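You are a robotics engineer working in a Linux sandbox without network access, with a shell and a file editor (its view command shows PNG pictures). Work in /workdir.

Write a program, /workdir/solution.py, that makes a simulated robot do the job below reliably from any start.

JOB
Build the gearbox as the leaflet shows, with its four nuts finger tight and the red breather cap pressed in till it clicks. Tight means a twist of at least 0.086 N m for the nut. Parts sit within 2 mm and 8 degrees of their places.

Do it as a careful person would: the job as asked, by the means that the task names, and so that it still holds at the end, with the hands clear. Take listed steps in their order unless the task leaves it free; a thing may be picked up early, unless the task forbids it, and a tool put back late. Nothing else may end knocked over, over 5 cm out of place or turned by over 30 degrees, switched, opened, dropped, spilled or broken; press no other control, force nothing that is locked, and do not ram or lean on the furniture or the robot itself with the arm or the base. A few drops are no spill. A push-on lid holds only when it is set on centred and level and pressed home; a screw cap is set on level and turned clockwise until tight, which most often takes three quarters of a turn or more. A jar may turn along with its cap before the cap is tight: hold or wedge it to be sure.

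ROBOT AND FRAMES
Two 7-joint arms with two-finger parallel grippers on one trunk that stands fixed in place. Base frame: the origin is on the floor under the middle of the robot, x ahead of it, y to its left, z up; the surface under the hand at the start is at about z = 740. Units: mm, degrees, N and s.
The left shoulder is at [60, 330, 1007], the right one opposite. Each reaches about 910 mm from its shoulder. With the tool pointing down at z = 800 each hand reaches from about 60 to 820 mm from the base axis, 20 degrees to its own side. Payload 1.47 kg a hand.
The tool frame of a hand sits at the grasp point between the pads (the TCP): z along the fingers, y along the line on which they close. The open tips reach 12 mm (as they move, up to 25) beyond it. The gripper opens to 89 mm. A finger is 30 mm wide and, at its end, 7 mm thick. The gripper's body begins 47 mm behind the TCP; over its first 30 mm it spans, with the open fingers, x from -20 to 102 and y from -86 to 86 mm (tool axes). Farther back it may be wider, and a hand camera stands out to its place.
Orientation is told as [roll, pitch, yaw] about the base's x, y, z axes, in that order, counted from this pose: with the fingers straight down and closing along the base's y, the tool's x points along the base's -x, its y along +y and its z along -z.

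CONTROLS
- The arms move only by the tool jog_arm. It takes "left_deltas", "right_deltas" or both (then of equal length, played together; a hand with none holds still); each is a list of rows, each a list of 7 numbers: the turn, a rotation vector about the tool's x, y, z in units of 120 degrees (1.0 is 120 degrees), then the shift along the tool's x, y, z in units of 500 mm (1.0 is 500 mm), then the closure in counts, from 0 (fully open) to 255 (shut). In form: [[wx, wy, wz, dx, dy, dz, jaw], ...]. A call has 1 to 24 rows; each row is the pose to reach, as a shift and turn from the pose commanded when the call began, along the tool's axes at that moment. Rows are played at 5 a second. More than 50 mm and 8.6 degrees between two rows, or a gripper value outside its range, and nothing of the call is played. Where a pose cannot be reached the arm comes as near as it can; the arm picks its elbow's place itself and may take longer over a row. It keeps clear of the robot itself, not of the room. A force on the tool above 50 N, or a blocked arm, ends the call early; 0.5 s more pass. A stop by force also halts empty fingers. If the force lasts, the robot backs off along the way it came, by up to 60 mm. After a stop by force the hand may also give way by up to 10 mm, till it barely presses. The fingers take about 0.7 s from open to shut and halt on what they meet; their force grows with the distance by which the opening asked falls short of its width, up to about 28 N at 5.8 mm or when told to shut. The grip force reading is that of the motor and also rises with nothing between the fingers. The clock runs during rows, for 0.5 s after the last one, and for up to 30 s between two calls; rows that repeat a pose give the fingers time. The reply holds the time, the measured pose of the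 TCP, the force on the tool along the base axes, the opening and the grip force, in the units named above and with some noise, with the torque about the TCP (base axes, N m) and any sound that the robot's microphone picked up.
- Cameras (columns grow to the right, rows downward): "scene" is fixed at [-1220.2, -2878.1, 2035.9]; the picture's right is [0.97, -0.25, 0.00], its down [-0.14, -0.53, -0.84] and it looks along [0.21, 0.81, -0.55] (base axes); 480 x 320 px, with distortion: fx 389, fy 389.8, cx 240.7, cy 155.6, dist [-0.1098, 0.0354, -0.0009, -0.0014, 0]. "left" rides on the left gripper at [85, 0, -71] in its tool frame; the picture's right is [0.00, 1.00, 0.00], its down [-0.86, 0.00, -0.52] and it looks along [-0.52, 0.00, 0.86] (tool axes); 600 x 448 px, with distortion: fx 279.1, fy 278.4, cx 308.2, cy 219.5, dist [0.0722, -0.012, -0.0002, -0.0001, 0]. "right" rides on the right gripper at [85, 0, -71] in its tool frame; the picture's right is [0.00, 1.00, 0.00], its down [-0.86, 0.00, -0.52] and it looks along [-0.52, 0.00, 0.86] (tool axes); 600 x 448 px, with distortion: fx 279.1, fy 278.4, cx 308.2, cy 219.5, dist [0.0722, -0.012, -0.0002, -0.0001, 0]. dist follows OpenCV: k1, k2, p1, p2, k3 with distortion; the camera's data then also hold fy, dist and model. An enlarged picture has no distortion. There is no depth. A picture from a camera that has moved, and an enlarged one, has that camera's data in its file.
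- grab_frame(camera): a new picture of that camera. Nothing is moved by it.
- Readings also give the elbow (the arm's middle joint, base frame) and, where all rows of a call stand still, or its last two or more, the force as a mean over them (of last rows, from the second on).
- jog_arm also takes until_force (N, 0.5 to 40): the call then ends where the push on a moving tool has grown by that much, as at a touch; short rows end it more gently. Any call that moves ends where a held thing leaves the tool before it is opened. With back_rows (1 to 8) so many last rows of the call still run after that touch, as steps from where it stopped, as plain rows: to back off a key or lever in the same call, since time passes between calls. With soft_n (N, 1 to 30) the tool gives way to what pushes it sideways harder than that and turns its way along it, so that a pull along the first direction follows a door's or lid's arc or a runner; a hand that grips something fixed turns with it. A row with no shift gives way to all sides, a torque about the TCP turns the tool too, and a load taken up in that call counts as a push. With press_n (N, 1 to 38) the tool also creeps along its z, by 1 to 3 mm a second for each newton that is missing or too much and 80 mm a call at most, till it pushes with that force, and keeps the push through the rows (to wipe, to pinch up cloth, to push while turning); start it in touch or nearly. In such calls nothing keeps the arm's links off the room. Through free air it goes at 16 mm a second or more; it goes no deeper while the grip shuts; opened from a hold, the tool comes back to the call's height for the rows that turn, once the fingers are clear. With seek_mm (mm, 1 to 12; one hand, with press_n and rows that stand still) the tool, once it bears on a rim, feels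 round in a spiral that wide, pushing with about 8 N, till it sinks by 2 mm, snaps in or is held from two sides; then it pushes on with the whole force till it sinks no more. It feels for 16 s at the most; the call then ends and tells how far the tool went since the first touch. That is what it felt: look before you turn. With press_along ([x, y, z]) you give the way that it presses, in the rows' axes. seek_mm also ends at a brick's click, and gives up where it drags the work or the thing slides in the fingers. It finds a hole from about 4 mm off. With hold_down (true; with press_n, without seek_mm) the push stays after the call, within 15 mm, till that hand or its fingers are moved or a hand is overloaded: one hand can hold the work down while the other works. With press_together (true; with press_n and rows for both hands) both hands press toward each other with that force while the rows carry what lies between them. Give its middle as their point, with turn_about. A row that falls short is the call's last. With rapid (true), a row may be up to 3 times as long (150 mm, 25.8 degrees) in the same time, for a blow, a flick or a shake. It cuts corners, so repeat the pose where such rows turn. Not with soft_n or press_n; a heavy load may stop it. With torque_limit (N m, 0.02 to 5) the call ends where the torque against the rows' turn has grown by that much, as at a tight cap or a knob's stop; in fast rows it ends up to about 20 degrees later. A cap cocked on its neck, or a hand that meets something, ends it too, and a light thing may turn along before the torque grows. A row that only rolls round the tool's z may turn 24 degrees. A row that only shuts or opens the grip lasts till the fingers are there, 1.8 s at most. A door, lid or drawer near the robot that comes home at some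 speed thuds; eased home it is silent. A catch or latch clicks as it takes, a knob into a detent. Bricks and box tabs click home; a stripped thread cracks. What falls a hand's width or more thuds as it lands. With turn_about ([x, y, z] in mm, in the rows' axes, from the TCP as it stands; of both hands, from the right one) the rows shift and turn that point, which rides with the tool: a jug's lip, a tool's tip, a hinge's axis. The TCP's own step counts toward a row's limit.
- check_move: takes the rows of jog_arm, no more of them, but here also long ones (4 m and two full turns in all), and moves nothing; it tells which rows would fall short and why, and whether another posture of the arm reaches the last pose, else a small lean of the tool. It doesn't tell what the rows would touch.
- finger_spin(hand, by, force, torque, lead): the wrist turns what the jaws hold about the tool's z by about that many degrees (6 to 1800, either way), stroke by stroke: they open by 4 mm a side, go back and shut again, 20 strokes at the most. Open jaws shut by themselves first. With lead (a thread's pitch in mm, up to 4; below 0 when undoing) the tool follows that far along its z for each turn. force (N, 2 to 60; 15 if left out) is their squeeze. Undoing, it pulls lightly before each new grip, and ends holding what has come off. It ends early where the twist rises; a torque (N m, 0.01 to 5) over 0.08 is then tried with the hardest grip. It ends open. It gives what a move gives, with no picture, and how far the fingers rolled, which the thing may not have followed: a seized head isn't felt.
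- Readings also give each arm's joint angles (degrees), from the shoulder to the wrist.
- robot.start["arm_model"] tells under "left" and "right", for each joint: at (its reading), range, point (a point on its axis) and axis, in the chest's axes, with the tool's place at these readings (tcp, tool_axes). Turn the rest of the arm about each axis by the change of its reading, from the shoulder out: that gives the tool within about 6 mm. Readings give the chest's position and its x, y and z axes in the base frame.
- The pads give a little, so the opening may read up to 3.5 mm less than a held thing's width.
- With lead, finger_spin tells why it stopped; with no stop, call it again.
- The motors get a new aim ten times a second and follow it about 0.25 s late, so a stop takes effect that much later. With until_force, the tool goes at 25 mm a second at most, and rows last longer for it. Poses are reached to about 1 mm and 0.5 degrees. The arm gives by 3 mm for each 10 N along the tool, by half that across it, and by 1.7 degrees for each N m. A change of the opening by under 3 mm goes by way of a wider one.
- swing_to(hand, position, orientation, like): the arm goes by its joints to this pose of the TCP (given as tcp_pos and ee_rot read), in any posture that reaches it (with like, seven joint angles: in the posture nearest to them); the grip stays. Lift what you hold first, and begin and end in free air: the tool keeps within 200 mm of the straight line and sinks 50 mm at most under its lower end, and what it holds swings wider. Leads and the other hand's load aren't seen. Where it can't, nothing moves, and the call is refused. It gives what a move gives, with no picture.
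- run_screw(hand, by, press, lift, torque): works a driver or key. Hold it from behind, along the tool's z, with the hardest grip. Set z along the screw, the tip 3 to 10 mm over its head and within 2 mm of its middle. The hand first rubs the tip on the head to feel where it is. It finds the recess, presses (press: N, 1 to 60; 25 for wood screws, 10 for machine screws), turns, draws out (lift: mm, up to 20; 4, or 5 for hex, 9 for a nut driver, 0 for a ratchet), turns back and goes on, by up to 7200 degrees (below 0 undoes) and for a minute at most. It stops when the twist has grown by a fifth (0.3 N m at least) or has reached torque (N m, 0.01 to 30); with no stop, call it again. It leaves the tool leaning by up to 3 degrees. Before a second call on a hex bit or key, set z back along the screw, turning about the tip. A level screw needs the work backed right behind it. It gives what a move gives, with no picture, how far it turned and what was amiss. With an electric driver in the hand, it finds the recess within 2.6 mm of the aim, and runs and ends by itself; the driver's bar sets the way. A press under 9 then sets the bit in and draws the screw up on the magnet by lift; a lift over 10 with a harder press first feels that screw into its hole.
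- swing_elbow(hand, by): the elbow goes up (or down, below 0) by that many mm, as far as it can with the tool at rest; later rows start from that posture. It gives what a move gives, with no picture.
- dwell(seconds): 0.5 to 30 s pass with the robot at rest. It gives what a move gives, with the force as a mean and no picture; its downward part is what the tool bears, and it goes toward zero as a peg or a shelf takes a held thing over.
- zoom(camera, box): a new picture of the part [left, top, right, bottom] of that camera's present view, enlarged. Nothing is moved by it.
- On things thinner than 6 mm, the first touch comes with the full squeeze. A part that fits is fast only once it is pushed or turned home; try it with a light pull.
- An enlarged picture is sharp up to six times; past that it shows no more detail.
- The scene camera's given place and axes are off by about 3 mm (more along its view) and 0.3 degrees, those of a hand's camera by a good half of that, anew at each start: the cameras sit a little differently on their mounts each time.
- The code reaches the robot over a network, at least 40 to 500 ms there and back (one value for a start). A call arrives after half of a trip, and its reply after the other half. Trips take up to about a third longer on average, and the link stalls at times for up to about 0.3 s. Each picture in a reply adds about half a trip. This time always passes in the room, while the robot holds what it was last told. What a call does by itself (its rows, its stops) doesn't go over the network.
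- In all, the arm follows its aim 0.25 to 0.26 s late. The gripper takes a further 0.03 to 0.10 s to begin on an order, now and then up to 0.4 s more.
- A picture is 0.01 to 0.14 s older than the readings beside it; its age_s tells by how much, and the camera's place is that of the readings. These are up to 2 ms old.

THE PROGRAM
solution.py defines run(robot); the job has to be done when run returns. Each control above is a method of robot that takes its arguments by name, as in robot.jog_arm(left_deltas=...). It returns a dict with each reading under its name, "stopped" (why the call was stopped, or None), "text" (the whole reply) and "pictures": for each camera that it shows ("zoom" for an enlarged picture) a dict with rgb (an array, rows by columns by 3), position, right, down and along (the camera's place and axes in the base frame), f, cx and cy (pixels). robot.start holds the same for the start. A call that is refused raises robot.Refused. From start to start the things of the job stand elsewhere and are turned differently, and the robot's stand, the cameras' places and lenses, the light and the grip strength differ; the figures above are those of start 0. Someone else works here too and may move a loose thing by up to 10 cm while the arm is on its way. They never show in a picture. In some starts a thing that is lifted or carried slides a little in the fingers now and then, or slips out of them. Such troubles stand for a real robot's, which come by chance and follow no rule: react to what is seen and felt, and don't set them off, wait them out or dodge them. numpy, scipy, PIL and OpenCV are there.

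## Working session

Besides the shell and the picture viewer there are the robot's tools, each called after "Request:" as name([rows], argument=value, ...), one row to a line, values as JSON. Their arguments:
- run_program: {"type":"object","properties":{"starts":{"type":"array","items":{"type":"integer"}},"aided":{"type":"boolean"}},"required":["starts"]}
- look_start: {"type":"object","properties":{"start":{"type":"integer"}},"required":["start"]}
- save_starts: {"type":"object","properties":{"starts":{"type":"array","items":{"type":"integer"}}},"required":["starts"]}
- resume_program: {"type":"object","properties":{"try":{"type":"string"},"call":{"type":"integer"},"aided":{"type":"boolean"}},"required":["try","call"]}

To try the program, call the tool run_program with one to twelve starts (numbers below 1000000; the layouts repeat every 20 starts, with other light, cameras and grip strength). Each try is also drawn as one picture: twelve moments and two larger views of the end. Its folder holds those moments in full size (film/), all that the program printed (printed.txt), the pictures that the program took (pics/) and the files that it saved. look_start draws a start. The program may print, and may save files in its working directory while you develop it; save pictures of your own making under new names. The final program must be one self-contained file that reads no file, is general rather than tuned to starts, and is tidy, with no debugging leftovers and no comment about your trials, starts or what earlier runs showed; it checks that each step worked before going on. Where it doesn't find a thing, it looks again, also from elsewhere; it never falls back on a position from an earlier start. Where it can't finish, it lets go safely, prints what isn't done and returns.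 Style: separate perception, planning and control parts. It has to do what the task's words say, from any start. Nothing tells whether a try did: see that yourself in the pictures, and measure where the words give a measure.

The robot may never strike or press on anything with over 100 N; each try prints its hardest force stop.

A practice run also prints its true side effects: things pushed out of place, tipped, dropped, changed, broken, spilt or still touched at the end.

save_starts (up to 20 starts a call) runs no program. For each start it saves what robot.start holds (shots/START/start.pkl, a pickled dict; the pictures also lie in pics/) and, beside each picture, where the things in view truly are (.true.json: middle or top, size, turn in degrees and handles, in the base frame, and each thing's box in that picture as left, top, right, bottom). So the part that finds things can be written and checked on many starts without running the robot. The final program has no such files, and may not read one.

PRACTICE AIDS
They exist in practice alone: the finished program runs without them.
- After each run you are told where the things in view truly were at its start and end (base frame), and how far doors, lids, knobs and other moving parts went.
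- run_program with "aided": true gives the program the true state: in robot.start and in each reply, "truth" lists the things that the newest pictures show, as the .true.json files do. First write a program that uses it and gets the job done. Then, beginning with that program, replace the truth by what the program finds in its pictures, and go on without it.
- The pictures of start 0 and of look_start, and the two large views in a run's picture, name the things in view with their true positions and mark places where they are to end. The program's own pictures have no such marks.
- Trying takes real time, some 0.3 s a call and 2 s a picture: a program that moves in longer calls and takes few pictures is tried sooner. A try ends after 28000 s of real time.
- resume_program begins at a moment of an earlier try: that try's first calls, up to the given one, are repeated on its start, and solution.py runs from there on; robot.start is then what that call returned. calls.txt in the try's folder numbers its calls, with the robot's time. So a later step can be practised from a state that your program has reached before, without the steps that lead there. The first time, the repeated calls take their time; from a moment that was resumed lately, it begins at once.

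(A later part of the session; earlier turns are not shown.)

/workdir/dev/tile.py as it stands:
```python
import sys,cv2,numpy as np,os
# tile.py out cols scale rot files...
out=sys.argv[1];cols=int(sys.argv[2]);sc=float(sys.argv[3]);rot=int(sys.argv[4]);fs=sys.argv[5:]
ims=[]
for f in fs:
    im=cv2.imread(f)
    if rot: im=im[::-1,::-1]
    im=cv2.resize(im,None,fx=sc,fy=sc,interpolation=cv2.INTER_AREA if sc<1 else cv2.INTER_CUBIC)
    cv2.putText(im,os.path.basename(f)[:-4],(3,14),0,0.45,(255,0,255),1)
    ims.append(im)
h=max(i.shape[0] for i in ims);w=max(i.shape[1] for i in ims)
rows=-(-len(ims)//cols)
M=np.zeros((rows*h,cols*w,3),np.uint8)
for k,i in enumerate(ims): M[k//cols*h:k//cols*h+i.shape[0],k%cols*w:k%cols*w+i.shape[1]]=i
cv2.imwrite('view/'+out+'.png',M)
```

Request:
run_program(starts=[4,10,13])

```text
start 4: the program crashed; ended at 927 s after 317 calls; force stops 0; side effects: none; picture: runs/008_start4/film.png
truly, at the start (base frame, mm): ball bearing middle [346.0, -49.0, 744.0], turned -104.0 degrees; ball bearing middle [372.0, 106.0, 744.0], turned -108.0 degrees; ball bearing middle [478.0, -141.0, 744.0], turned -78.0 degrees; ball bearing middle [398.0, -67.0, 744.0], turned -15.0 degrees; ball bearing middle [413.0, -138.0, 744.0], turned -125.0 degrees; ball bearing middle [704.0, -268.0, 744.0], turned 84.0 degrees; pinion shaft middle [596.0, 171.0, 782.0], turned 166.0 degrees; short shaft middle [324.0, 237.0, 779.0], turned -92.0 degrees; long shaft middle [330.0, 402.0, 787.0], turned -92.0 degrees; large gear middle [382.0, -241.0, 750.0], turned 7.0 degrees; small gear middle [300.0, 5.0, 750.0], turned 28.0 degrees; large gear middle [518.0, -352.0, 750.0], turned 126.0 degrees; gearbox cover middle [580.0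, 314.0, 763.0], turned -174.0 degrees; nut middle [652.0, -360.0, 746.0], turned -166.0 degrees; nut middle [657.0, -319.0, 746.0], turned 25.0 degrees; nut middle [466.0, -247.0, 746.0], turned -160.0 degrees
truly, at the end (base frame, mm): ball bearing middle [482.0, 103.0, 751.0], turned -108.0 degrees; pinion shaft middle [482.0, 103.0, 790.0], turned -136.0 degrees; short shaft middle [481.0, 61.0, 781.0], turned -95.0 degrees; long shaft middle [480.0, 19.0, 789.0], turned -154.0 degrees; gearbox cover middle [481.0, 55.0, 790.0], turned -91.0 degrees; nut middle [667.0, -228.0, 746.0], turned 23.0 degrees; nut middle [532.0, -252.0, 746.0], turned -110.0 degrees; breather cap middle [403.0, 203.0, 751.0], turned 75.0 degrees; shaft block middle [326.0, 320.0, 746.0], turned -92.0 degrees; leaflet middle [750.0, 7.0, 873.0], turned -94.0 degrees; gear case middle [481.0, 55.0, 777.0], turned -92.0 degrees
Traceback (most recent call last):
  File "solution.py", line 1288, in run
    Job(robot).build()
    ~~~~~~~~~~~~~~~~^^
  File "solution.py", line 1280, in build
    self.fit(NUT, turned(spot(stud, 74), 10), 1, 8)
    ~~~~~~~~^^^^^^^^^^^^^^^^^^^^^^^^^^^^^^^^^^^^^^^
  File "solution.py", line 1238, in fit
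    arm = self.fetch(kind, goals)
  File "solution.py", line 1172, in fetch
    self.pick(arm, thing, pose)
    ~~~~~~~~~^^^^^^^^^^^^^^^^^^
  File "solution.py", line 1192, in pick
    raise Setback(f"the fingers missed the {kind.name}")
<run_path>.Setback: the fingers missed the nut

start 10: the program crashed; ended at 201 s after 96 calls; force stops 0; side effects: none; picture: runs/008_start10/film.png
truly, at the start (base frame, mm): ball bearing middle [279.0, -52.0, 744.0], turned 171.0 degrees; ball bearing middle [548.0, -225.0, 744.0], turned -84.0 degrees; ball bearing middle [333.0, -93.0, 744.0], turned 11.0 degrees; ball bearing middle [354.0, -180.0, 744.0], turned -9.0 degrees; ball bearing middle [331.0, -263.0, 744.0], turned 167.0 degrees; ball bearing middle [461.0, -282.0, 744.0], turned -4.0 degrees; pinion shaft middle [370.0, 403.0, 782.0], turned -180.0 degrees; short shaft middle [311.0, 259.0, 779.0], turned -83.0 degrees; long shaft middle [290.0, 422.0, 787.0], turned -83.0 degrees; large gear middle [432.0, -135.0, 750.0], turned 44.0 degrees; small gear middle [342.0, -319.0, 750.0], turned -137.0 degrees; large gear middle [608.0, -358.0, 750.0], turned 47.0 degrees; gearbox cover middle [458.0, 248.0, 763.0], turned 45.0 degrees; nut middle [240.0, 27.0, 746.0], turned -62.0 degrees; nut middle [487.0, -47.0, 746.0], turned -152.0 degrees; breather cap middle [250.0, 175.0, 751.0], turned 56.0 degrees
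truly, at the end (base frame, mm): ball bearing middle [400.0, 56.0, 751.0], turned 149.0 degrees; ball bearing middle [548.0, -225.0, 744.0], turned -84.0 degrees; ball bearing middle [400.0, 14.0, 751.0], turned 12.0 degrees; ball bearing middle [354.0, -180.0, 744.0], turned -9.0 degrees; ball bearing middle [400.0, 98.0, 751.0], turned 176.0 degrees; ball bearing middle [461.0, -282.0, 744.0], turned -4.0 degrees; pinion shaft middle [370.0, 403.0, 782.0], turned -180.0 degrees; short shaft middle [311.0, 259.0, 779.0], turned -83.0 degrees; long shaft middle [290.0, 422.0, 787.0], turned -83.0 degrees; large gear middle [432.0, -135.0, 750.0], turned 44.0 degrees; small gear middle [342.0, -319.0, 750.0], turned -137.0 degrees; large gear middle [608.0, -358.0, 750.0], turned 47.0 degrees; gearbox cover middle [458.0, 248.0, 763.0], turned 45.0 degrees; nut middle [240.0, 27.0, 746.0], turned -62.0 degrees; nut middle [208.0, -128.0, 746.0], turned 80.0 degrees; nut middle [258.0, -175.0, 746.0], turned 82.0 degrees
Traceback (most recent call last):
  File "solution.py", line 1288, in run
    Job(robot).build()
    ~~~~~~~~~~~~~~~~^^
  File "solution.py", line 1270, in build
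    pinion = self.fit(PINION_SHAFT, turned(spot(SEATS[0], 9, 90), 360 / 14), 8)
  File "solution.py", line 1238, in fit
    arm = self.fetch(kind, goals)
  File "solution.py", line 1159, in fetch
    thing = things[0]
            ~~~~~~^^^
IndexError: list index out of range

start 13: the program crashed; ended at 756 s after 298 calls; force stops 0; side effects: none; picture: runs/008_start13/film.png
truly, at the start (base frame, mm): ball bearing middle [324.0, -391.0, 744.0], turned -48.0 degrees; ball bearing middle [388.0, -308.0, 744.0], turned -20.0 degrees; ball bearing middle [530.0, -15.0, 744.0], turned -78.0 degrees; ball bearing middle [487.0, -447.0, 744.0], turned -23.0 degrees; pinion shaft middle [242.0, -18.0, 782.0], turned -148.0 degrees; short shaft middle [304.0, 100.0, 779.0], turned -80.0 degrees; long shaft middle [276.0, 263.0, 787.0], turned -80.0 degrees; large gear middle [322.0, -232.0, 750.0], turned -72.0 degrees; small gear middle [490.0, -167.0, 750.0], turned -107.0 degrees; large gear middle [224.0, -170.0, 750.0], turned -163.0 degrees; gearbox cover middle [469.0, 202.0, 763.0], turned 133.0 degrees; nut middle [475.0, -366.0, 746.0], turned 130.0 degrees; nut middle [539.0, -449.0, 746.0], turned -124.0 degrees; nut middle [554.0, -292.0, 746.0], turned 101.0 degrees; nut middle [520.0, -370.0, 746.0], turned 72.0 degrees; gear case middle [400.0, -50.0, 778.0], turned -90.0 degrees
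truly, at the end (base frame, mm): short shaft middle [400.0, -44.0, 781.0], turned -90.0 degrees; long shaft middle [400.0, -86.0, 789.0], turned -87.0 degrees; gearbox cover middle [400.0, -50.0, 790.0], turned -90.0 degrees; nut middle [539.0, -449.0, 746.0], turned -124.0 degrees; nut middle [554.0, -292.0, 746.0], turned 101.0 degrees; nut middle [572.0, -401.0, 746.0], turned 75.0 degrees; breather cap middle [254.0, 316.0, 751.0], turned 121.0 degrees; oil can middle [800.0, -530.0, 833.0], turned -95.0 degrees; gear case middle [400.0, -50.0, 777.0], turned -90.0 degrees; shaft block middle [290.0, 181.0, 746.0], turned -80.0 degrees
Traceback (most recent call last):
  File "solution.py", line 1288, in run
    Job(robot).build()
    ~~~~~~~~~~~~~~~~^^
  File "solution.py", line 1280, in build
    self.fit(NUT, turned(spot(stud, 74), 10), 1, 8)
    ~~~~~~~~^^^^^^^^^^^^^^^^^^^^^^^^^^^^^^^^^^^^^^^
  File "solution.py", line 1238, in fit
    arm = self.fetch(kind, goals)
  File "solution.py", line 1172, in fetch
    self.pick(arm, thing, pose)
    ~~~~~~~~~^^^^^^^^^^^^^^^^^^
  File "solution.py", line 1192, in pick
    raise Setback(f"the fingers missed the {kind.name}")
<run_path>.Setback: the fingers missed the nut
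```

```bash
cd /workdir; grep -v ' move ' runs/008_start4/log.txt | cut -c1-230 | sed 's/stopped in row.*//' | head -150
```

```text
[25 35s] marked gear case 0.79 [np.float32(0.18571429), np.float32(0.0)] [500.8  48.4 740. ] 0.0
[25 35s] leaflet 0.8 [654.8  16.4 740. ] -4.4
[25 35s] block 0.75 [326.04 320.21 740.  ] -2.5
[25 35s] marked cover 0.84 [np.float32(0.0), np.float32(0.22388393)] [579.63 313.77 740.  ] -84.0
[25 35s] survey [('large gear', [517.0, -347.0], 5), ('nut', [469.0, -246.0], 4), ('breather cap', [403.0, 204.0], 3), ('ball bearing', [371.0, 106.0], 3), ('ball bearing', [349.0, -50.0], 3), ('ball bearing', [401.0, -68.0], 3), 
[36 60s] cal left [-1.49 -0.54  1.17  0.05  0.14  0.05] [-0.4  -0.17  0.34] [500.28  49.91 740.  ] -0.02
[48 86s] cal right [-0.82  0.23 -4.29  0.06 -0.06 -0.14] [ 1.09 -0.41 -0.39] [500.36  49.82 740.  ] 0.04
[48 86s] plan ball bearing [370.71 106.43 740.  ] left [370.71 106.43 767.82   0.     0.   100.  ] 75.92 direct
[52 97s] inspect ball bearing [371.82 105.94 740.  ] 0.52 moved [ 1.11 -0.49  0.  ] fit 0.94
[52 97s] plan ball bearing [371.82 105.94 740.  ] left [371.82 105.94 767.82   0.    -0.    90.52] 75.92 direct
[56 107s] gripped ball bearing 30.1 28.3 [ 0.58  0.36 -0.22  0.1   0.    0.18]
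[60 116s] hold ball bearing [ 0.7   0.81  0.01  0.2  -0.03 -0.18] fit 0.89 30.1
[60 116s]    free [ 0.69  0.64  0.18  0.1   0.02 -0.  ] 0.89
[62 120s] insert ball bearing [ 0.18  0.59 -0.99 -0.03 -0.3  -0.06] [-0.8  1.1  0.8] None
[65 123s] verify ball bearing [ 0.2   0.   -0.48  1.19  1.17  1.05] fit 0.95
[65 123s] plan ball bearing [348.54 -50.13 740.  ] right [348.54 -50.13 767.82   0.     0.   -50.  ] 13.44 direct
[69 132s] inspect ball bearing [346.9  -49.11 740.  ] 2.35 moved [-1.64  1.02 -0.  ] fit 0.92
[69 132s] plan ball bearing [346.9  -49.11 740.  ] right [346.9  -49.11 767.82  -0.    -0.   -47.65] 13.39 direct
[73 142s] gripped ball bearing 29.1 27.8 [-0.3  -0.19 -0.22  0.    0.1  -0.15]
[77 152s] hold ball bearing [ 0.13 -0.23  0.01 -0.17 -0.03 -0.22] fit 0.87 29.1
[77 152s]    free [ 0.04 -0.16  0.11 -0.21  0.13 -0.  ] 0.87
[79 155s] insert ball bearing [ 0.03 -0.32 -1.1   0.01 -0.25  0.23] [-0.2 -0.5  1.5] None
[82 158s] verify ball bearing [ 0.03  0.04 -1.17 -0.67 -0.67 -1.15] fit 0.97
[82 158s] plan ball bearing [400.81 -67.85 740.  ] right [ 400.81  -67.85  767.82    0.      0.   -110.  ] 18.37 direct
[85 162s] inspect ball bearing [398.73 -67.27 740.  ] -1.29 moved [-2.09  0.58 -0.  ] fit 0.98
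[85 162s] plan ball bearing [398.73 -67.27 740.  ] right [ 398.73  -67.27  767.82   -0.     -0.   -101.29] 18.36 direct
[89 172s] gripped ball bearing 30.1 27.7 [ 0.37 -0.13 -0.02 -0.1   0.1  -0.11]
[93 182s] hold ball bearing [ 0.26 -0.21 -0.   -0.05  0.18 -0.88] fit 0.88 30.1
[93 182s]    free [ 0.22 -0.41 -0.2  -0.14  0.22  0.  ] 0.87
[95 185s] insert ball bearing [ 0.35 -0.28 -1.1  -0.07 -0.28 -0.27] [ 0.6 -0.2  0. ] None
[98 188s] verify ball bearing [ 0.2  -0.02 -0.77 -0.71  0.95  0.85] fit 0.95
[98 188s] plan pinion shaft [598.54 170.62 740.  ] left [598.54 170.62 799.06   0.     0.   110.  ] 5.93 direct
[102 196s] inspect pinion shaft [596.07 171.79 740.  ] 11.68 moved [-2.48  1.17  0.  ] fit 0.83
[102 196s] plan pinion shaft [596.07 171.79 740.  ] left [596.07 171.79 799.06   0.    -0.   121.68] 5.91 direct
[106 206s] gripped pinion shaft 11.0 28.2 [-0.47  0.21 -0.26 -0.   -0.1  -0.08]
[110 215s] hold pinion shaft [ 2.63  2.69  0.   -0.38  0.61  7.25] fit 0.16 11.0
[110 215s]    free [2.32 2.87 0.65 0.45 0.83 7.54] 0.18
[112 219s] insert pinion shaft [-0.17 -0.12 -1.6  -0.1  -0.1  -0.11] [-0.3  0.7 -0.9] None
[115 222s] verify pinion shaft [-0.3  -0.17 -1.58  0.12  0.1  -0.22] fit 0.88
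[115 222s] plan short shaft [322.44 237.79 745.  ] left [322.44 237.79 804.06   0.     0.   117.5 ] 4.35 direct
[118 227s] inspect short shaft [323.43 237.67 745.  ] 27.76 moved [ 0.98 -0.12  0.  ] fit 0.87
[118 227s] plan short shaft [323.43 237.67 745.  ] left [323.43 237.67 804.06   0.     0.    87.76] 4.36 direct
[122 236s] gripped short shaft 12.0 28.2 [-0.53 -0.47 -0.86 -0.1   0.1  -0.06]
[126 246s] hold short shaft [-0.05  0.02  0.   -0.69 -0.26 -0.74] fit 0.41 12.0
[126 246s]    free [-0.83 -1.12  2.76  0.93 -1.07  0.08] 0.41
[128 249s] insert short shaft [-0.05 -0.01 -1.89 -0.06 -0.03 -0.09] [ 1.2  0.3 -0.2] None
[131 252s] verify short shaft [-0.37 -0.08 -0.78  0.24 -0.08  1.06] fit 0.77
[131 252s] plan long shaft [329.64 402.63 745.  ] left [329.64 402.63 804.06   0.     0.   177.5 ] 4.79 direct
[134 258s] inspect long shaft [329.93 402.32 745.  ] 25.92 moved [ 0.29 -0.31  0.  ] fit 0.8
[134 258s] plan long shaft [329.93 402.32 745.  ] left [329.93 402.32 804.06  -0.    -0.   145.92] 4.77 direct
[138 266s] gripped long shaft 12.2 27.5 [-0.53 -0.12  0.14  0.1  -0.2   0.28]
[142 277s] hold long shaft [-3.29 -0.84  0.   -0.35 -0.22 -0.54] fit 0.24 12.2
[142 277s]    free [-3.27  1.07  0.27  1.49  0.06 -4.1 ] 0.27
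[144 280s] insert long shaft [ 0.48  0.51 -0.9  -0.    0.3   0.11] [-0.1  0.7  0.1] None
[147 284s] verify long shaft [ 0.44 -0.05  0.55  0.59  0.39 -0.94] fit 0.8
[147 284s] plan large gear [ 517.26 -347.18  740.  ] right [ 517.26 -347.18  778.61    0.      0.   -180.  ] 14.86 direct
[152 293s] inspect large gear [ 518.21 -351.75  740.  ] 126.66 moved [ 0.95 -4.57  0.  ] fit 0.87
[152 293s] plan large gear [ 518.21 -351.75  740.  ] right [ 518.21 -351.75  778.61    0.      0.    -53.34] 16.02 direct
[156 306s] gripped large gear 22.2 28.0 [ 0.09  0.15  0.39  0.1   0.1  -0.06]
[160 314s] hold large gear [-0.58 -0.39  0.01  0.26 -0.29 -0.14] fit 0.64 22.2
[160 314s]    free [-0.45 -0.33  0.11  0.74 -0.2  -0.28] 0.62
[162 321s] insert large gear [-0.34 -0.17 -1.59 -0.16 -0.21 -0.1 ] [-0.5  0.6 -2.2] None
[165 324s] verify large gear [ 0.04  0.24 -1.95 -0.21 -0.1   0.06] fit 0.75
[165 324s] plan small gear [306.78   5.31 740.  ] left [306.78   5.31 778.61   0.     0.    60.  ] 10.24 direct
[170 334s] inspect small gear [300.48   5.61 740.  ] 27.96 moved [-6.3  0.3  0. ] fit 0.83
[170 334s] plan small gear [300.48   5.61 740.  ] left [300.48   5.61 778.61   0.     0.    87.96] 10.22 direct
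[174 344s] gripped small gear 22.1 28.1 [ 0.12 -0.51 -0.11  0.1   0.    0.04]
[178 351s] hold small gear [ 0.34  0.54 -0.   -0.1   0.19  0.19] fit 0.67 22.1
[178 351s]    free [ 0.54  0.94 -0.37  0.16  0.08  0.39] 0.69
[180 356s] insert small gear [-0.18  0.29 -1.5  -0.19 -0.02 -0.02] [-1.7  0.6 -0.7] None
[183 360s] verify small gear [ 0.01  0.05 -1.46 -0.72  1.03 -0.02] fit 0.72
[183 360s] plan large gear [ 383.56 -238.45  740.  ] right [ 383.56 -238.45  778.61    0.      0.   -120.  ] 13.55 direct
[188 369s] inspect large gear [ 381.96 -242.13  740.  ] 71.34 moved [-1.6  -3.69 -0.  ] fit 0.82
[188 369s] plan large gear [ 381.96 -242.13  740.  ] right [ 381.96 -242.13  778.61    0.      0.    -48.66] 14.18 direct
[192 380s] gripped large gear 21.9 27.8 [ 0.74 -0.27  0.29 -0.1  -0.   -0.14]
[196 387s] hold large gear [ 0.23 -0.59  0.    0.41  0.63 -0.53] fit 0.63 21.9
[196 387s]    free [ 0.74  0.27  0.97  0.33  0.37 -0.47] 0.61
[198 394s] insert large gear [ 0.37 -0.27 -1.49 -0.14  0.04  0.12] [ 0.6 -0.9 -1.3] None
[201 397s] verify large gear [ 0.42 -0.17 -0.97  0.34  0.35  0.26] fit 0.79
[201 397s] plan cover [579.63 313.77 740.  ] left [585.6 314.4 803.8   0.    0.   18. ] 10.17 direct
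[205 405s] inspect cover [580.59 313.75 740.  ] -84.24 moved [ 0.96 -0.02  0.  ] fit 0.68
[205 405s] plan cover [580.59 313.75 740.  ] left [586.56 314.35 803.8    0.    -0.    17.76] 10.21 direct
[209 414s] gripped cover 37.8 27.1 [ 0.24 -0.45  0.5  -0.   -0.1  -0.26]
[213 422s] hold cover [0.53 0.69 0.08 0.92 0.54 0.26] fit 0.58 37.8
[213 422s]    free [ 0.72 -0.02  0.71  0.49  0.55  0.39] 0.67
[215 428s] insert cover [-0.39 -0.07 -1.22 -0.07 -0.11  0.02] [-0.4 -0.8 -4.1] None
[218 431s] verify cover [ 0.1  -0.24 -1.19  0.16  0.01  0.25] fit 0.73
[218 431s] plan ball bearing [ 480.69 -141.76  740.  ] right [ 480.69 -141.76  767.82    0.      0.   -140.  ] 35.51 direct
[223 441s] inspect ball bearing [ 478.15 -141.18  740.  ] 0.72 moved [-2.55  0.59 -0.  ] fit 0.97
[223 441s] plan ball bearing [ 478.15 -141.18  740.  ] right [ 478.15 -141.18  767.82    0.     -0.   -139.28] 35.53 direct
[227 451s] gripped ball bearing 29.5 28.6 [ 0.05  0.18  0.48  0.1   0.   -0.22]
[231 458s] hold ball bearing [ 0.09 -0.55  0.    0.32  0.04  0.5 ] fit 0.86 29.5
[231 458s]    free [-0.1  -0.68 -0.27  0.56  0.06 -0.  ] 0.86
[233 462s] insert ball bearing [-0.01 -0.08 -1.   -0.07 -0.03  0.02] [-1.5 -1.2  0.3] None
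[236 465s] verify ball bearing [ 0.11 -0.12 -1.53 -1.11  4.93  0.56] fit 0.67
[236 465s] plan ball bearing [ 415.36 -139.25  740.  ] right [ 415.36 -139.25  767.82    0.      0.    -90.  ] 30.78 direct
[239 469s] inspect ball bearing [ 413.08 -138.47  740.  ] -0.03 moved [-2.29  0.78 -0.  ] fit 0.98
[239 469s] plan ball bearing [ 413.08 -138.47  740.  ] right [ 413.08 -138.47  767.82    0.     -0.    -90.03] 30.77 direct
[243 479s] gripped ball bearing 29.4 27.6 [0.02 0.37 0.28 0.1  0.1  0.03]
[247 486s] hold ball bearing [ 0.36  0.04  0.   -0.19  0.05 -0.56] fit 0.86 29.4
[247 486s]    free [ 0.35  0.12  0.08 -0.12  0.09  0.  ] 0.87
[249 489s] insert ball bearing [-0.16 -0.2  -1.4  -0.05 -0.18 -0.1 ] [-0.9  0.4 -0.8] None
[252 492s] verify ball bearing [-0.02  0.03 -1.32 -4.19  3.18 -0.23] fit 0.83
[252 492s] plan ball bearing [ 706.95 -269.28  740.  ] right [ 706.95 -269.28  767.82    0.      0.   -250.  ] 43.86 direct
[256 502s] inspect ball bearing [ 703.88 -267.35  740.  ] 0.17 moved [-3.07  1.93  0.  ] fit 0.94
[256 502s] plan ball bearing [ 703.88 -267.35  740.  ] right [ 703.88 -267.35  767.82   -0.     -0.   -249.83] 47.44 direct
[260 513s] gripped ball bearing 30.0 27.9 [1.22 0.55 0.18 0.   0.2  0.03]
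[265 524s] hold ball bearing [ 0.97  0.35 -0.   -0.    0.13  2.17] fit 0.84 30.0
[265 524s]    free [ 0.89  0.54 -0.2   0.08  0.24  0.  ] 0.83
[267 529s] insert ball bearing [ 0.12 -0.26 -0.7  -0.08 -0.04  0.33] [ 0.5 -0.4 -0.3] None
[270 532s] verify ball bearing [-0.11 -0.01  4.1  -3.32 -1.02  2.81] fit 0.77
[270 532s] plan nut [ 468.74 -246.22  740.  ] right [ 468.74 -246.22  769.09    0.      0.   -120.  ] 9.92 direct
[273 536s] inspect nut [ 466.04 -247.72  740.  ] 20.0 moved [-2.7 -1.5  0. ] fit 0.85
[273 536s] plan nut [ 466.04 -247.72  740.  ] right [ 466.04 -247.72  769.09    0.      0.   -100.  ] 9.92 direct
[277 546s] gripped nut 12.6 28.3 [-0.14  0.32 -0.39 -0.3   0.   -0.1 ]
[281 554s] hold nut [-0.09 -0.32  0.01  0.    0.06 -0.36] fit 0.57 12.6
[281 554s]    free [ 0.32  0.29  0.96 -0.5   0.07  0.05] 0.51
[283 557s] insert nut [-0.51 -0.64 -2.39 -0.15 -0.03  0.13] [ 0.5  0.2 -0.7] 
[284 624s] spin clock: 624.3
left_tcp_pos: [380.1, 450.0, 999.8]
left_ee_rot: [0.1, 0.1, 90.2]
left_wrist_force: [-0.4, -0.8, 0.1]
left_mean force: [-0.09, 0.13, -0.04]
left_ft_torque: [0.01, -0.01, -0.01]
left_width: 41.5
left_gripper_force: 0.1
left_joint angles: [-20.2, -26.1, -0.4, 136.4, -0.1, 69.8, -110.3]
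left_elbow: [-16.9, 300.0, 1292.4]
right_tcp_pos: [466.8, -18.3, 836.4]
right_ee_rot: [0.3, -0.6, -140.4]
right_wrist_force: [-0.7, -0.5, -0.5]
right_mean force: [-0.32, 0.13, 0.09]
right_ft_torque: [0.02, 0.0, 0.0]
right_width: 21.3
right_gripper_force: 0.0
right_joint angles: [17.3, 19.3, 21.4, 116.4, -10.0, 46.5, 5.0]
right_elbow: [192.7, -269.6, 1267.6]
chest position: [-0.0, -0.0, 1007.0]
chest axes: [[1.0, 0.0, 0.0], [0.0, 1.0, 0.0], [0.0, 0.0, 1.0]]
fingers rolled: 1080.0
strokes: 8
[285 684s] spin clock: 684.3
left_tcp_pos: [380.1, 450.0, 999.8]
left_ee_rot: [0.1, 0.1, 90.2]
left_wrist_force: [0.4, 0.3, -0.4]
left_mean force: [-0.09, -0.12, 0.14]
left_ft_torque: [0.02, -0.02, -0.01]
left_width: 41.5
left_gripper_force: 0.0
left_joint angles: [-20.1, -26.1, -0.5, 136.4, -0.1, 69.8, -110.3]
```

View /workdir/runs/008_start4/film.png

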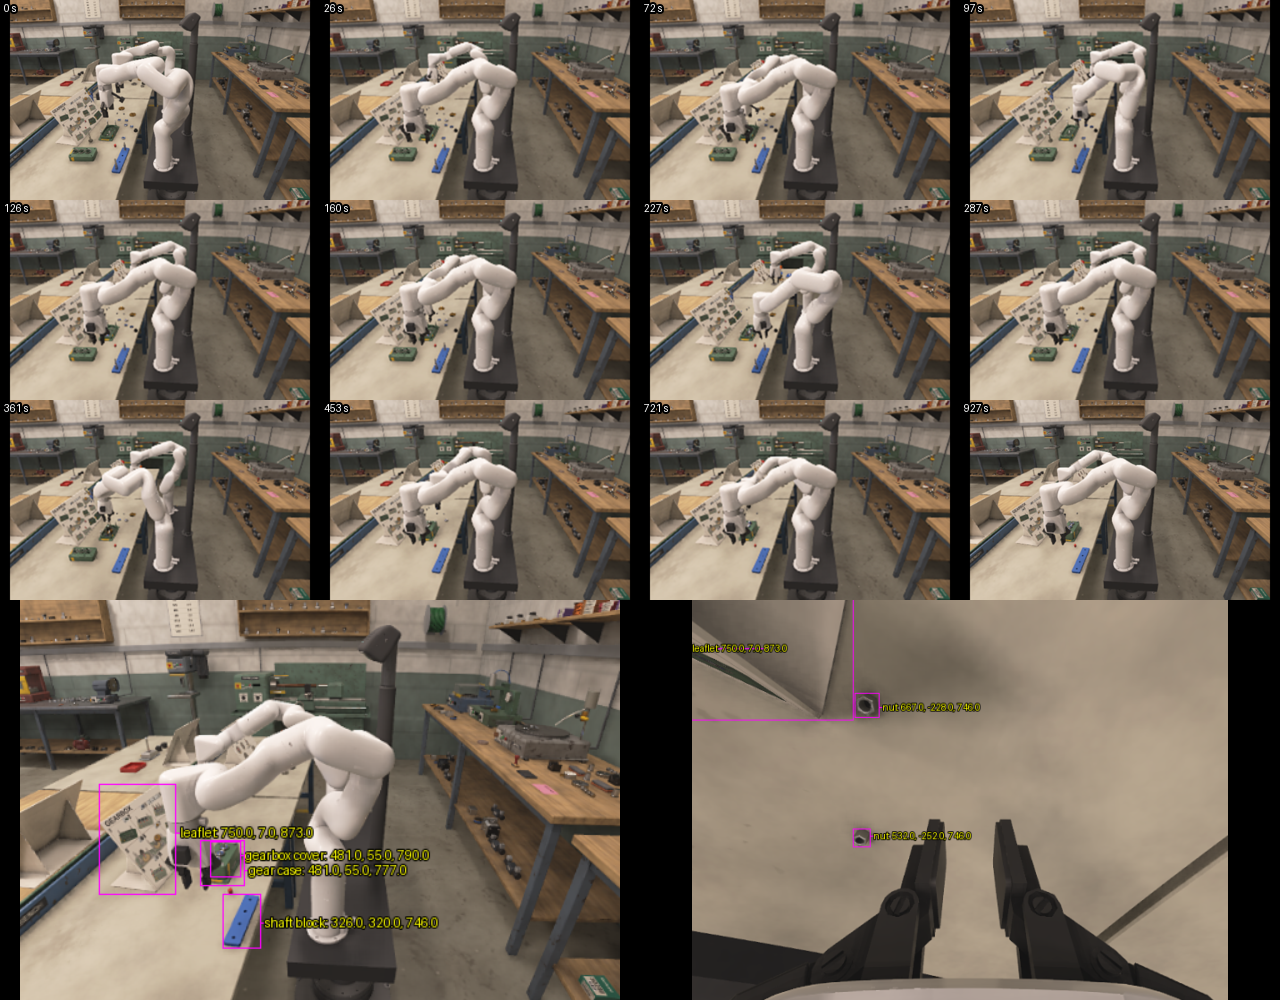

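```bash
cd /workdir && cat > dev/lg.sh <<'EOF'
#!/bin/bash
# lg.sh run from to : log lines
awk -v a=${2:-0} -v b=${3:-9999} '/^\[/{n=substr($1,2)+0; if(n>=a&&n<=b)print}' /workdir/runs/$1/log.txt | cut -c1-${4:-220}
EOF
cat > dev/rp.sh <<'EOF'
#!/bin/bash
awk -v a=${2:-0} -v b=${3:-9999} '{n=$1+0; if(n>=a&&n<=b)print}' /workdir/runs/$1/replies.txt | sed -E 's/joint angles: \[[^]]*\] \| //; s/elbow: \[[^]]*\]//; s/wrist_force/F/; s/ft_torque/T/; s/gripper_force/g/; s/mean force/mF/; s/tcp_pos/p/; s/ee_rot/r/; s/; the commanded pose now lies.*got//; s/ \| / /g; s/(right|left)_deltas/\1/' | cut -c1-${4:-420}
EOF
chmod +x dev/*.sh; dev/lg.sh 008_start4 283 | grep -v ' move '; dev/rp.sh 008_start4 282 | grep -E 'spin|until'; echo; dev/lg.sh 008_start13 25 | grep -E 'verify|insert|seek|cal|survey'; dev/rp.sh 008_start13 282 | grep -E 'spin|until'; grep survey runs/008_start10/log.txt
```

```text
[283 557s] insert nut [-0.51 -0.64 -2.39 -0.15 -0.03  0.13] [ 0.5  0.2 -0.7] stopped in row 5 (right hand): the force on the tool changed by as much as was asked; the commanded pose now lies on the row's line, as far alo
[284 624s] spin clock: 624.3
[285 684s] spin clock: 684.3
[286 703s] spin clock: 703.3
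[289 706s] verify nut [  0.26  -0.2   -1.78   0.78   1.34 -14.28] fit 0.88
[289 706s] plan nut [ 651.82 -359.01  740.  ] right [ 651.82 -359.01  769.09    0.      0.   -120.  ] 16.17 direct
[292 712s] inspect nut [ 651.89 -360.23  740.  ] 13.71 moved [ 0.07 -1.22 -0.  ] fit 0.73
[292 712s] plan nut [ 651.89 -360.23  740.  ] right [ 651.89 -360.23  769.09    0.      0.   -106.29] 16.06 direct
[296 721s] gripped nut 13.3 28.2 [ 0.41  0.23  0.81 -0.   -0.1  -0.11]
[300 730s] hold nut [ 0.5  -0.25  0.    0.08  0.33 -0.21] fit 0.65 13.3
[300 730s]    free [ 0.9   0.37  1.01 -0.37  0.61  0.22] 0.61
[302 733s] insert nut [-1.03 -0.65 -2.49  0.07  0.   -0.01] [ 0.9 -0.1  0.1] stopped in row 5 (right hand): the force on the tool changed by as much as was asked; the commanded pose now lies on the row's line, as far alo
[303 792s] spin clock: 792.1
[304 901s] spin clock: 901.2
[305 904s] spin clock: 904.0
[308 907s] verify nut [ 0.15  0.02 -6.44  2.9  -3.31 -1.37] fit 0.21
[308 907s] plan nut [ 656.82 -319.16  740.  ] right [ 656.82 -319.16  769.09    0.      0.   -180.  ] 11.61 direct
[311 913s] inspect nut [ 657.14 -319.14  740.  ] 24.24 moved [0.31 0.02 0.  ] fit 0.83
[311 913s] plan nut [ 657.14 -319.14  740.  ] right [ 657.14 -319.14  769.09   -0.      0.   -155.76] 11.51 direct
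[315 923s] gripped nut 0.1 22.6 [ 0.16  0.14  0.91  0.1   0.2  -0.04]
283 jog_arm {'right': (5, 255), 'until_force': 6} clock: 556.8 p: [466.8, -18.3, 840.3] r: [0.1, 0.1, -139.6] F: [0.5, 0.2, -0.7] mF: [0.41, -0.71, -1.36] T: [-0.03, 0.05, -0.03] width: 12.6 g: 27.9  right joints allow a turn about the tool's z of: [170.0, -210.0] stopped in row 5 (right hand): the force on the tool changed by as much as was asked
284 finger_spin {'hand': 'right', 'by': 1080, 'lead': 1.25, 'torque': 0.13} clock: 624.3 p: [466.8, -18.3, 836.4] r: [0.3, -0.6, -140.4] F: [-0.7, -0.5, -0.5] mF: [-0.32, 0.13, 0.09] T: [0.02, 0.0, 0.0] width: 21.3 g: 0.0  fingers rolled: 1080.0 strokes: 8
285 finger_spin {'hand': 'right', 'by': 1080, 'lead': 1.25, 'torque': 0.13} clock: 684.3 p: [467.8, -17.8, 832.3] r: [0.5, 0.7, 59.5] F: [-0.4, 0.4, -0.2] mF: [0.19, -0.06, 0.03] T: [-0.01, -0.01, -0.01] width: 21.3 g: 0.0  fingers rolled: 1060.0 strokes: 7
286 finger_spin {'hand': 'right', 'by': 1080, 'lead': 1.25, 'torque': 0.13} clock: 703.3 p: [467.9, -17.9, 832.5] r: [0.2, -0.7, -152.4] F: [1.3, 0.1, -0.5] mF: [-0.01, -0.15, -0.02] T: [0.0, -0.02, 0.02] width: 21.3 g: 0.1  fingers rolled: 22.0 strokes: 2 stopped: the twist at the wrist rose to the torque asked for
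295 jog_arm {'right': (24, 183), 'until_force': 4} clock: 720.1 p: [652.3, -360.0, 769.9] r: [0.0, -0.1, -106.4] F: [0.6, -0.2, -0.2] mF: [0.3, 0.07, -0.21] T: [0.01, 0.02, 0.01] width: 25.1 g: 0.1  right joints allow a turn about the tool's z of: [280.0, -130.0]
299 jog_arm {'right': (7, 255), 'until_force': 4} clock: 730.1 p: [533.2, 118.6, 856.8] r: [-0.1, 0.2, -149.9] F: [0.0, 0.1, 0.0] mF: [0.03, -0.04, -0.17] T: [0.03, 0.01, -0.02] width: 13.3 g: 28.1  right joints allow a turn about the tool's z of: [170.0, -210.0]
302 jog_arm {'right': (5, 255), 'until_force': 6} clock: 733.0 p: [532.5, 117.9, 841.4] r: [0.4, 0.0, -149.9] F: [0.9, -0.1, 0.1] mF: [0.0, -0.8, -0.79] T: [-0.01, 0.0, -0.02] width: 13.3 g: 27.6  right joints allow a turn about the tool's z of: [170.0, -210.0] stopped in row 5 (right hand): the force on the tool changed by as much as was asked
303 finger_spin {'hand': 'right', 'by': 1080, 'lead': 1.25, 'torque': 0.13} clock: 792.1 p: [533.1, 117.4, 836.9] r: [0.4, 0.2, 59.5] F: [0.6, 0.0, -0.4] mF: [-0.04, -0.08, -0.24] T: [-0.02, -0.02, 0.0] width: 21.1 g: 0.1  fingers rolled: 1050.0 strokes: 7
304 finger_spin {'hand': 'right', 'by': 1080, 'lead': 1.25, 'torque': 0.13} clock: 901.2 p: [520.5, 106.8, 836.8] r: [0.1, 0.2, 85.7] F: [1.8, -0.2, -0.5] mF: [2.05, -0.34, -1.41] T: [0.02, -0.1, 0.05] width: 88.1 g: 0.1  fingers rolled: 907.0 strokes: 8
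305 finger_spin {'hand': 'right', 'by': 1080, 'lead': 1.25, 'torque': 0.13} clock: 904.0 p: [517.0, 106.6, 841.0] r: [0.6, 0.3, 85.7] F: [-0.2, 0.6, 0.9] mF: [0.87, 0.7, 2.43] T: [-0.01, 0.03, 0.0] width: 0.0 g: 23.5  fingers rolled: 0.0 strokes: 0 stopped: the grip shut on nothing
314 jog_arm {'right': (24, 183), 'until_force': 4} clock: 921.7 p: [657.4, -319.0, 770.0] r: [0.1, 0.2, -155.8] F: [-0.1, 0.3, -0.8] mF: [0.0, -0.07, 0.01] T: [0.04, 0.01, 0.04] width: 24.7 g: 0.1  right joints allow a turn about the tool's z of: [230.0, -180.0]

[25 40s] survey [('nut', [471.0, -366.0], 5), ('ball bearing', [530.0, -16.0], 4), ('ball bearing', [320.0, -392.0], 4), ('nut', [517.0, -370.0], 4), ('nut', [536.0, -447.0], 3), ('ball bearing', [483.0, -447.0], 3), ('b
[37 68s] cal left [ 1.38  0.53  1.7  -0.1  -0.11  0.23] [0.23 0.36 0.33] [400.09 -50.   740.  ] -0.12
[48 94s] cal right [ 1.36 -0.39  0.56 -0.01 -0.05 -0.2 ] [-1.11 -0.33 -0.35] [400.1 -49.9 740. ] -0.02
[61 123s] insert ball bearing [ 0.51  0.62  0.5  -0.03 -0.12  0.07] [ 0.7 -0.3 -0.6] stopped in row 6 (right hand): the force on the tool changed by as much as was asked; the commanded pose now lies on the row's line, as
[64 127s] verify ball bearing [-0.07  0.01 -0.13 -1.13 -0.62 -6.54] fit 0.91
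[77 156s] insert ball bearing [ 1.27 -0.34  0.7  -0.05  0.13  0.15] [-1.8 -0.3  0.7] stopped in row 5 (right hand): the force on the tool changed by as much as was asked; the commanded pose now lies on the row's line, as
[80 159s] verify ball bearing [-0.02  0.04 -0.84 -1.11  0.78 -1.11] fit 0.92
[93 189s] insert ball bearing [-0.14 -0.95 -1.29  0.22  0.02  0.29] [-1.3  1.  -0.1] None
[96 193s] verify ball bearing [ 0.02 -0.14 -0.5   0.62  1.09  0.36] fit 0.91
[109 221s] insert pinion shaft [-0.08 -0.17 -1.8   0.2  -0.1   0.06] [-1.7 -0.7  1. ] None
[112 225s] verify pinion shaft [-0.38 -0.    0.26 -0.55 -0.27  0.47] fit 0.8
[126 257s] insert short shaft [-0.13 -0.83 -1.6   0.   -0.2   0.01] [-1.   2.9 -1. ] None
[129 260s] verify short shaft [-0.18 -0.23 -1.68  0.12  0.04  0.74] fit 0.76
[144 297s] insert long shaft [ 0.32 -0.2  -1.9  -0.1   0.1  -0.12] [-0.8  0.9  2.2] None
[147 300s] verify long shaft [ 0.49 -0.11 -0.23 -0.31  0.29  0.46] fit 0.8
[160 333s] insert large gear [-0.83 -0.75 -0.38 -0.19 -0.01 -0.08] [-0.2 -0.5 -3. ] None
[163 337s] verify large gear [-0.01  0.69 -1.14 -0.76 -0.28  0.14] fit 0.72
[176 364s] insert small gear [-0.31 -0.55 -1.9   0.02 -0.19  0.01] [-0.4 -0.1  0.2] stopped in row 16 (right hand): the force on the tool changed by as much as was asked; the commanded pose now lies on the row's line, as
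[179 367s] verify small gear [ 0.03  0.01 -1.9  -0.15 -1.57 -0.94] fit 0.72
[197 410s] insert large gear [-0.47  0.78 -1.3   0.07 -0.26  0.25] [ 0.3 -2.3  0.3] None
[200 413s] verify large gear [ 0.12  0.06 -1.71 -0.11 -0.09  0.45] fit 0.79
[214 448s] insert cover [ 0.09 -0.86 -0.65 -0.12  0.18  0.1 ] [-0.1  0.6 -4.4] None
[217 451s] verify cover [ 0.05 -0.01 -1.22  0.15  0.33  0.06] fit 0.72
[230 479s] insert ball bearing [ 1.31 -1.1  -0.79 -0.01  0.03  0.09] [-0.7 -1.  -0.1] None
[233 482s] verify ball bearing [ 0.1   0.01 -1.87 -3.98  3.88 -4.03] fit 0.62
[246 508s] insert ball bearing [ 0.85 -0.46 -1.3   0.05  0.03 -0.16] [-0.3 -0.5  0.2] stopped in row 6 (right hand): the force on the tool changed by as much as was asked; the commanded pose now lies on the row's line, a
[249 511s] verify ball bearing [ 0.03 -0.05  3.65  0.62  2.5   1.04] fit 0.59
[267 556s] insert ball bearing [-0.03 -0.77 -1.69 -0.18  0.18 -0.12] [ 0.1 -0.3  0.2] None
[270 560s] verify ball bearing [ 0.02 -0.05  4.18  4.04 -0.29 -2.29] fit 0.77
[283 586s] insert nut [ 0.05 -0.06 -0.79 -0.01  0.1  -0.02] [-0.1  0.6  0.1] None
[289 736s] verify nut [-0.13 -0.03 -1.56  0.23  0.32 -9.75] fit 0.85
283 jog_arm {'right': (5, 255), 'until_force': 6} clock: 586.0 p: [367.1, -118.2, 842.2] r: [-0.1, 0.1, -127.8] F: [-0.1, 0.6, 0.1] mF: [-0.09, 0.05, -0.27] T: [0.03, 0.01, -0.03] width: 13.3 g: 28.1  right joints allow a turn about the tool's z of: [180.0, -210.0]
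284 finger_spin {'hand': 'right', 'by': 1080, 'lead': 1.25, 'torque': 0.13} clock: 652.9 p: [367.0, -117.6, 835.2] r: [0.3, -0.6, -127.9] F: [-0.3, -0.3, 0.4] mF: [0.16, 0.05, 0.02] T: [0.03, 0.02, 0.03] width: 21.3 g: 0.1  fingers rolled: 1080.0 strokes: 8
285 finger_spin {'hand': 'right', 'by': 1080, 'lead': 1.25, 'torque': 0.13} clock: 712.5 p: [367.8, -118.0, 831.5] r: [0.8, 0.2, 61.9] F: [0.3, 0.5, -0.1] mF: [-0.14, 0.06, -0.07] T: [0.0, 0.03, -0.03] width: 21.3 g: 0.0  fingers rolled: 1070.0 strokes: 7
286 finger_spin {'hand': 'right', 'by': 1080, 'lead': 1.25, 'torque': 0.13} clock: 732.9 p: [367.0, -118.2, 831.3] r: [-0.1, -0.6, 160.0] F: [0.7, -0.2, 0.6] mF: [0.11, -0.01, -0.02] T: [0.05, 0.0, 0.0] width: 21.3 g: 0.0  fingers rolled: 64.0 strokes: 3 stopped: the twist at the wrist rose to the torque asked for
295 jog_arm {'right': (24, 183), 'until_force': 4} clock: 751.0 p: [520.1, -370.7, 768.0] r: [0.1, 0.1, -167.8] F: [0.3, 0.4, -0.4] mF: [-0.08, -0.05, -0.02] T: [0.0, -0.01, -0.01] width: 25.2 g: 0.1  right joints allow a turn about the tool's z of: [230.0, -200.0]
[25 39s] survey [('large gear', [602.0, -359.0], 4), ('small gear', [341.0, -320.0], 4), ('ball bearing', [327.0, -267.0], 4), ('nut', [485.0, -48.0], 3), ('ball bearing', [276.0, -56.0], 3), ('ball bearing', [330.0, -96.0], 3), ('ball bearing', [459.0, -285.0], 3), ('ball bearing', [351.0, -184.0], 3), ('large gear', [429.0, -136.0], 3), ('nut', [366.0, 399.0], 2), ('nut', [241.0, 24.0], 2), ('ball bearing', [545.0, -228.0], 2), ('nut', [258.0, -178.0], 2), ('breather cap', [248.0, 174.0], 1), ('nut', [207.0, -132.0], 1)]
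```

```bash
cd /workdir && cd runs/008_start4 && ls s*.jpg | tail -12 && cd ../.. && python3 dev/tile.py a 4 0.66 0 runs/008_start4/s110* runs/008_start4/s126* runs/008_start4/s142* runs/008_start4/s160* runs/008_start4/s213* runs/008_start4/s236* runs/008_start4/s270* runs/008_start4/s281* runs/008_start4/s*verify_nut* runs/008_start13/s*verify_nut*  runs/008_start4/s201*
```

```text
s247_hold_ballbearing.jpg
s252_verify_ballbearing.jpg
s256_inspect_ballbearing.jpg
s265_hold_ballbearing.jpg
s270_verify_ballbearing.jpg
s273_inspect_nut.jpg
s281_hold_nut.jpg
s289_verify_nut.jpg
s292_inspect_nut.jpg
s300_hold_nut.jpg
s308_verify_nut.jpg
s311_inspect_nut.jpg
```

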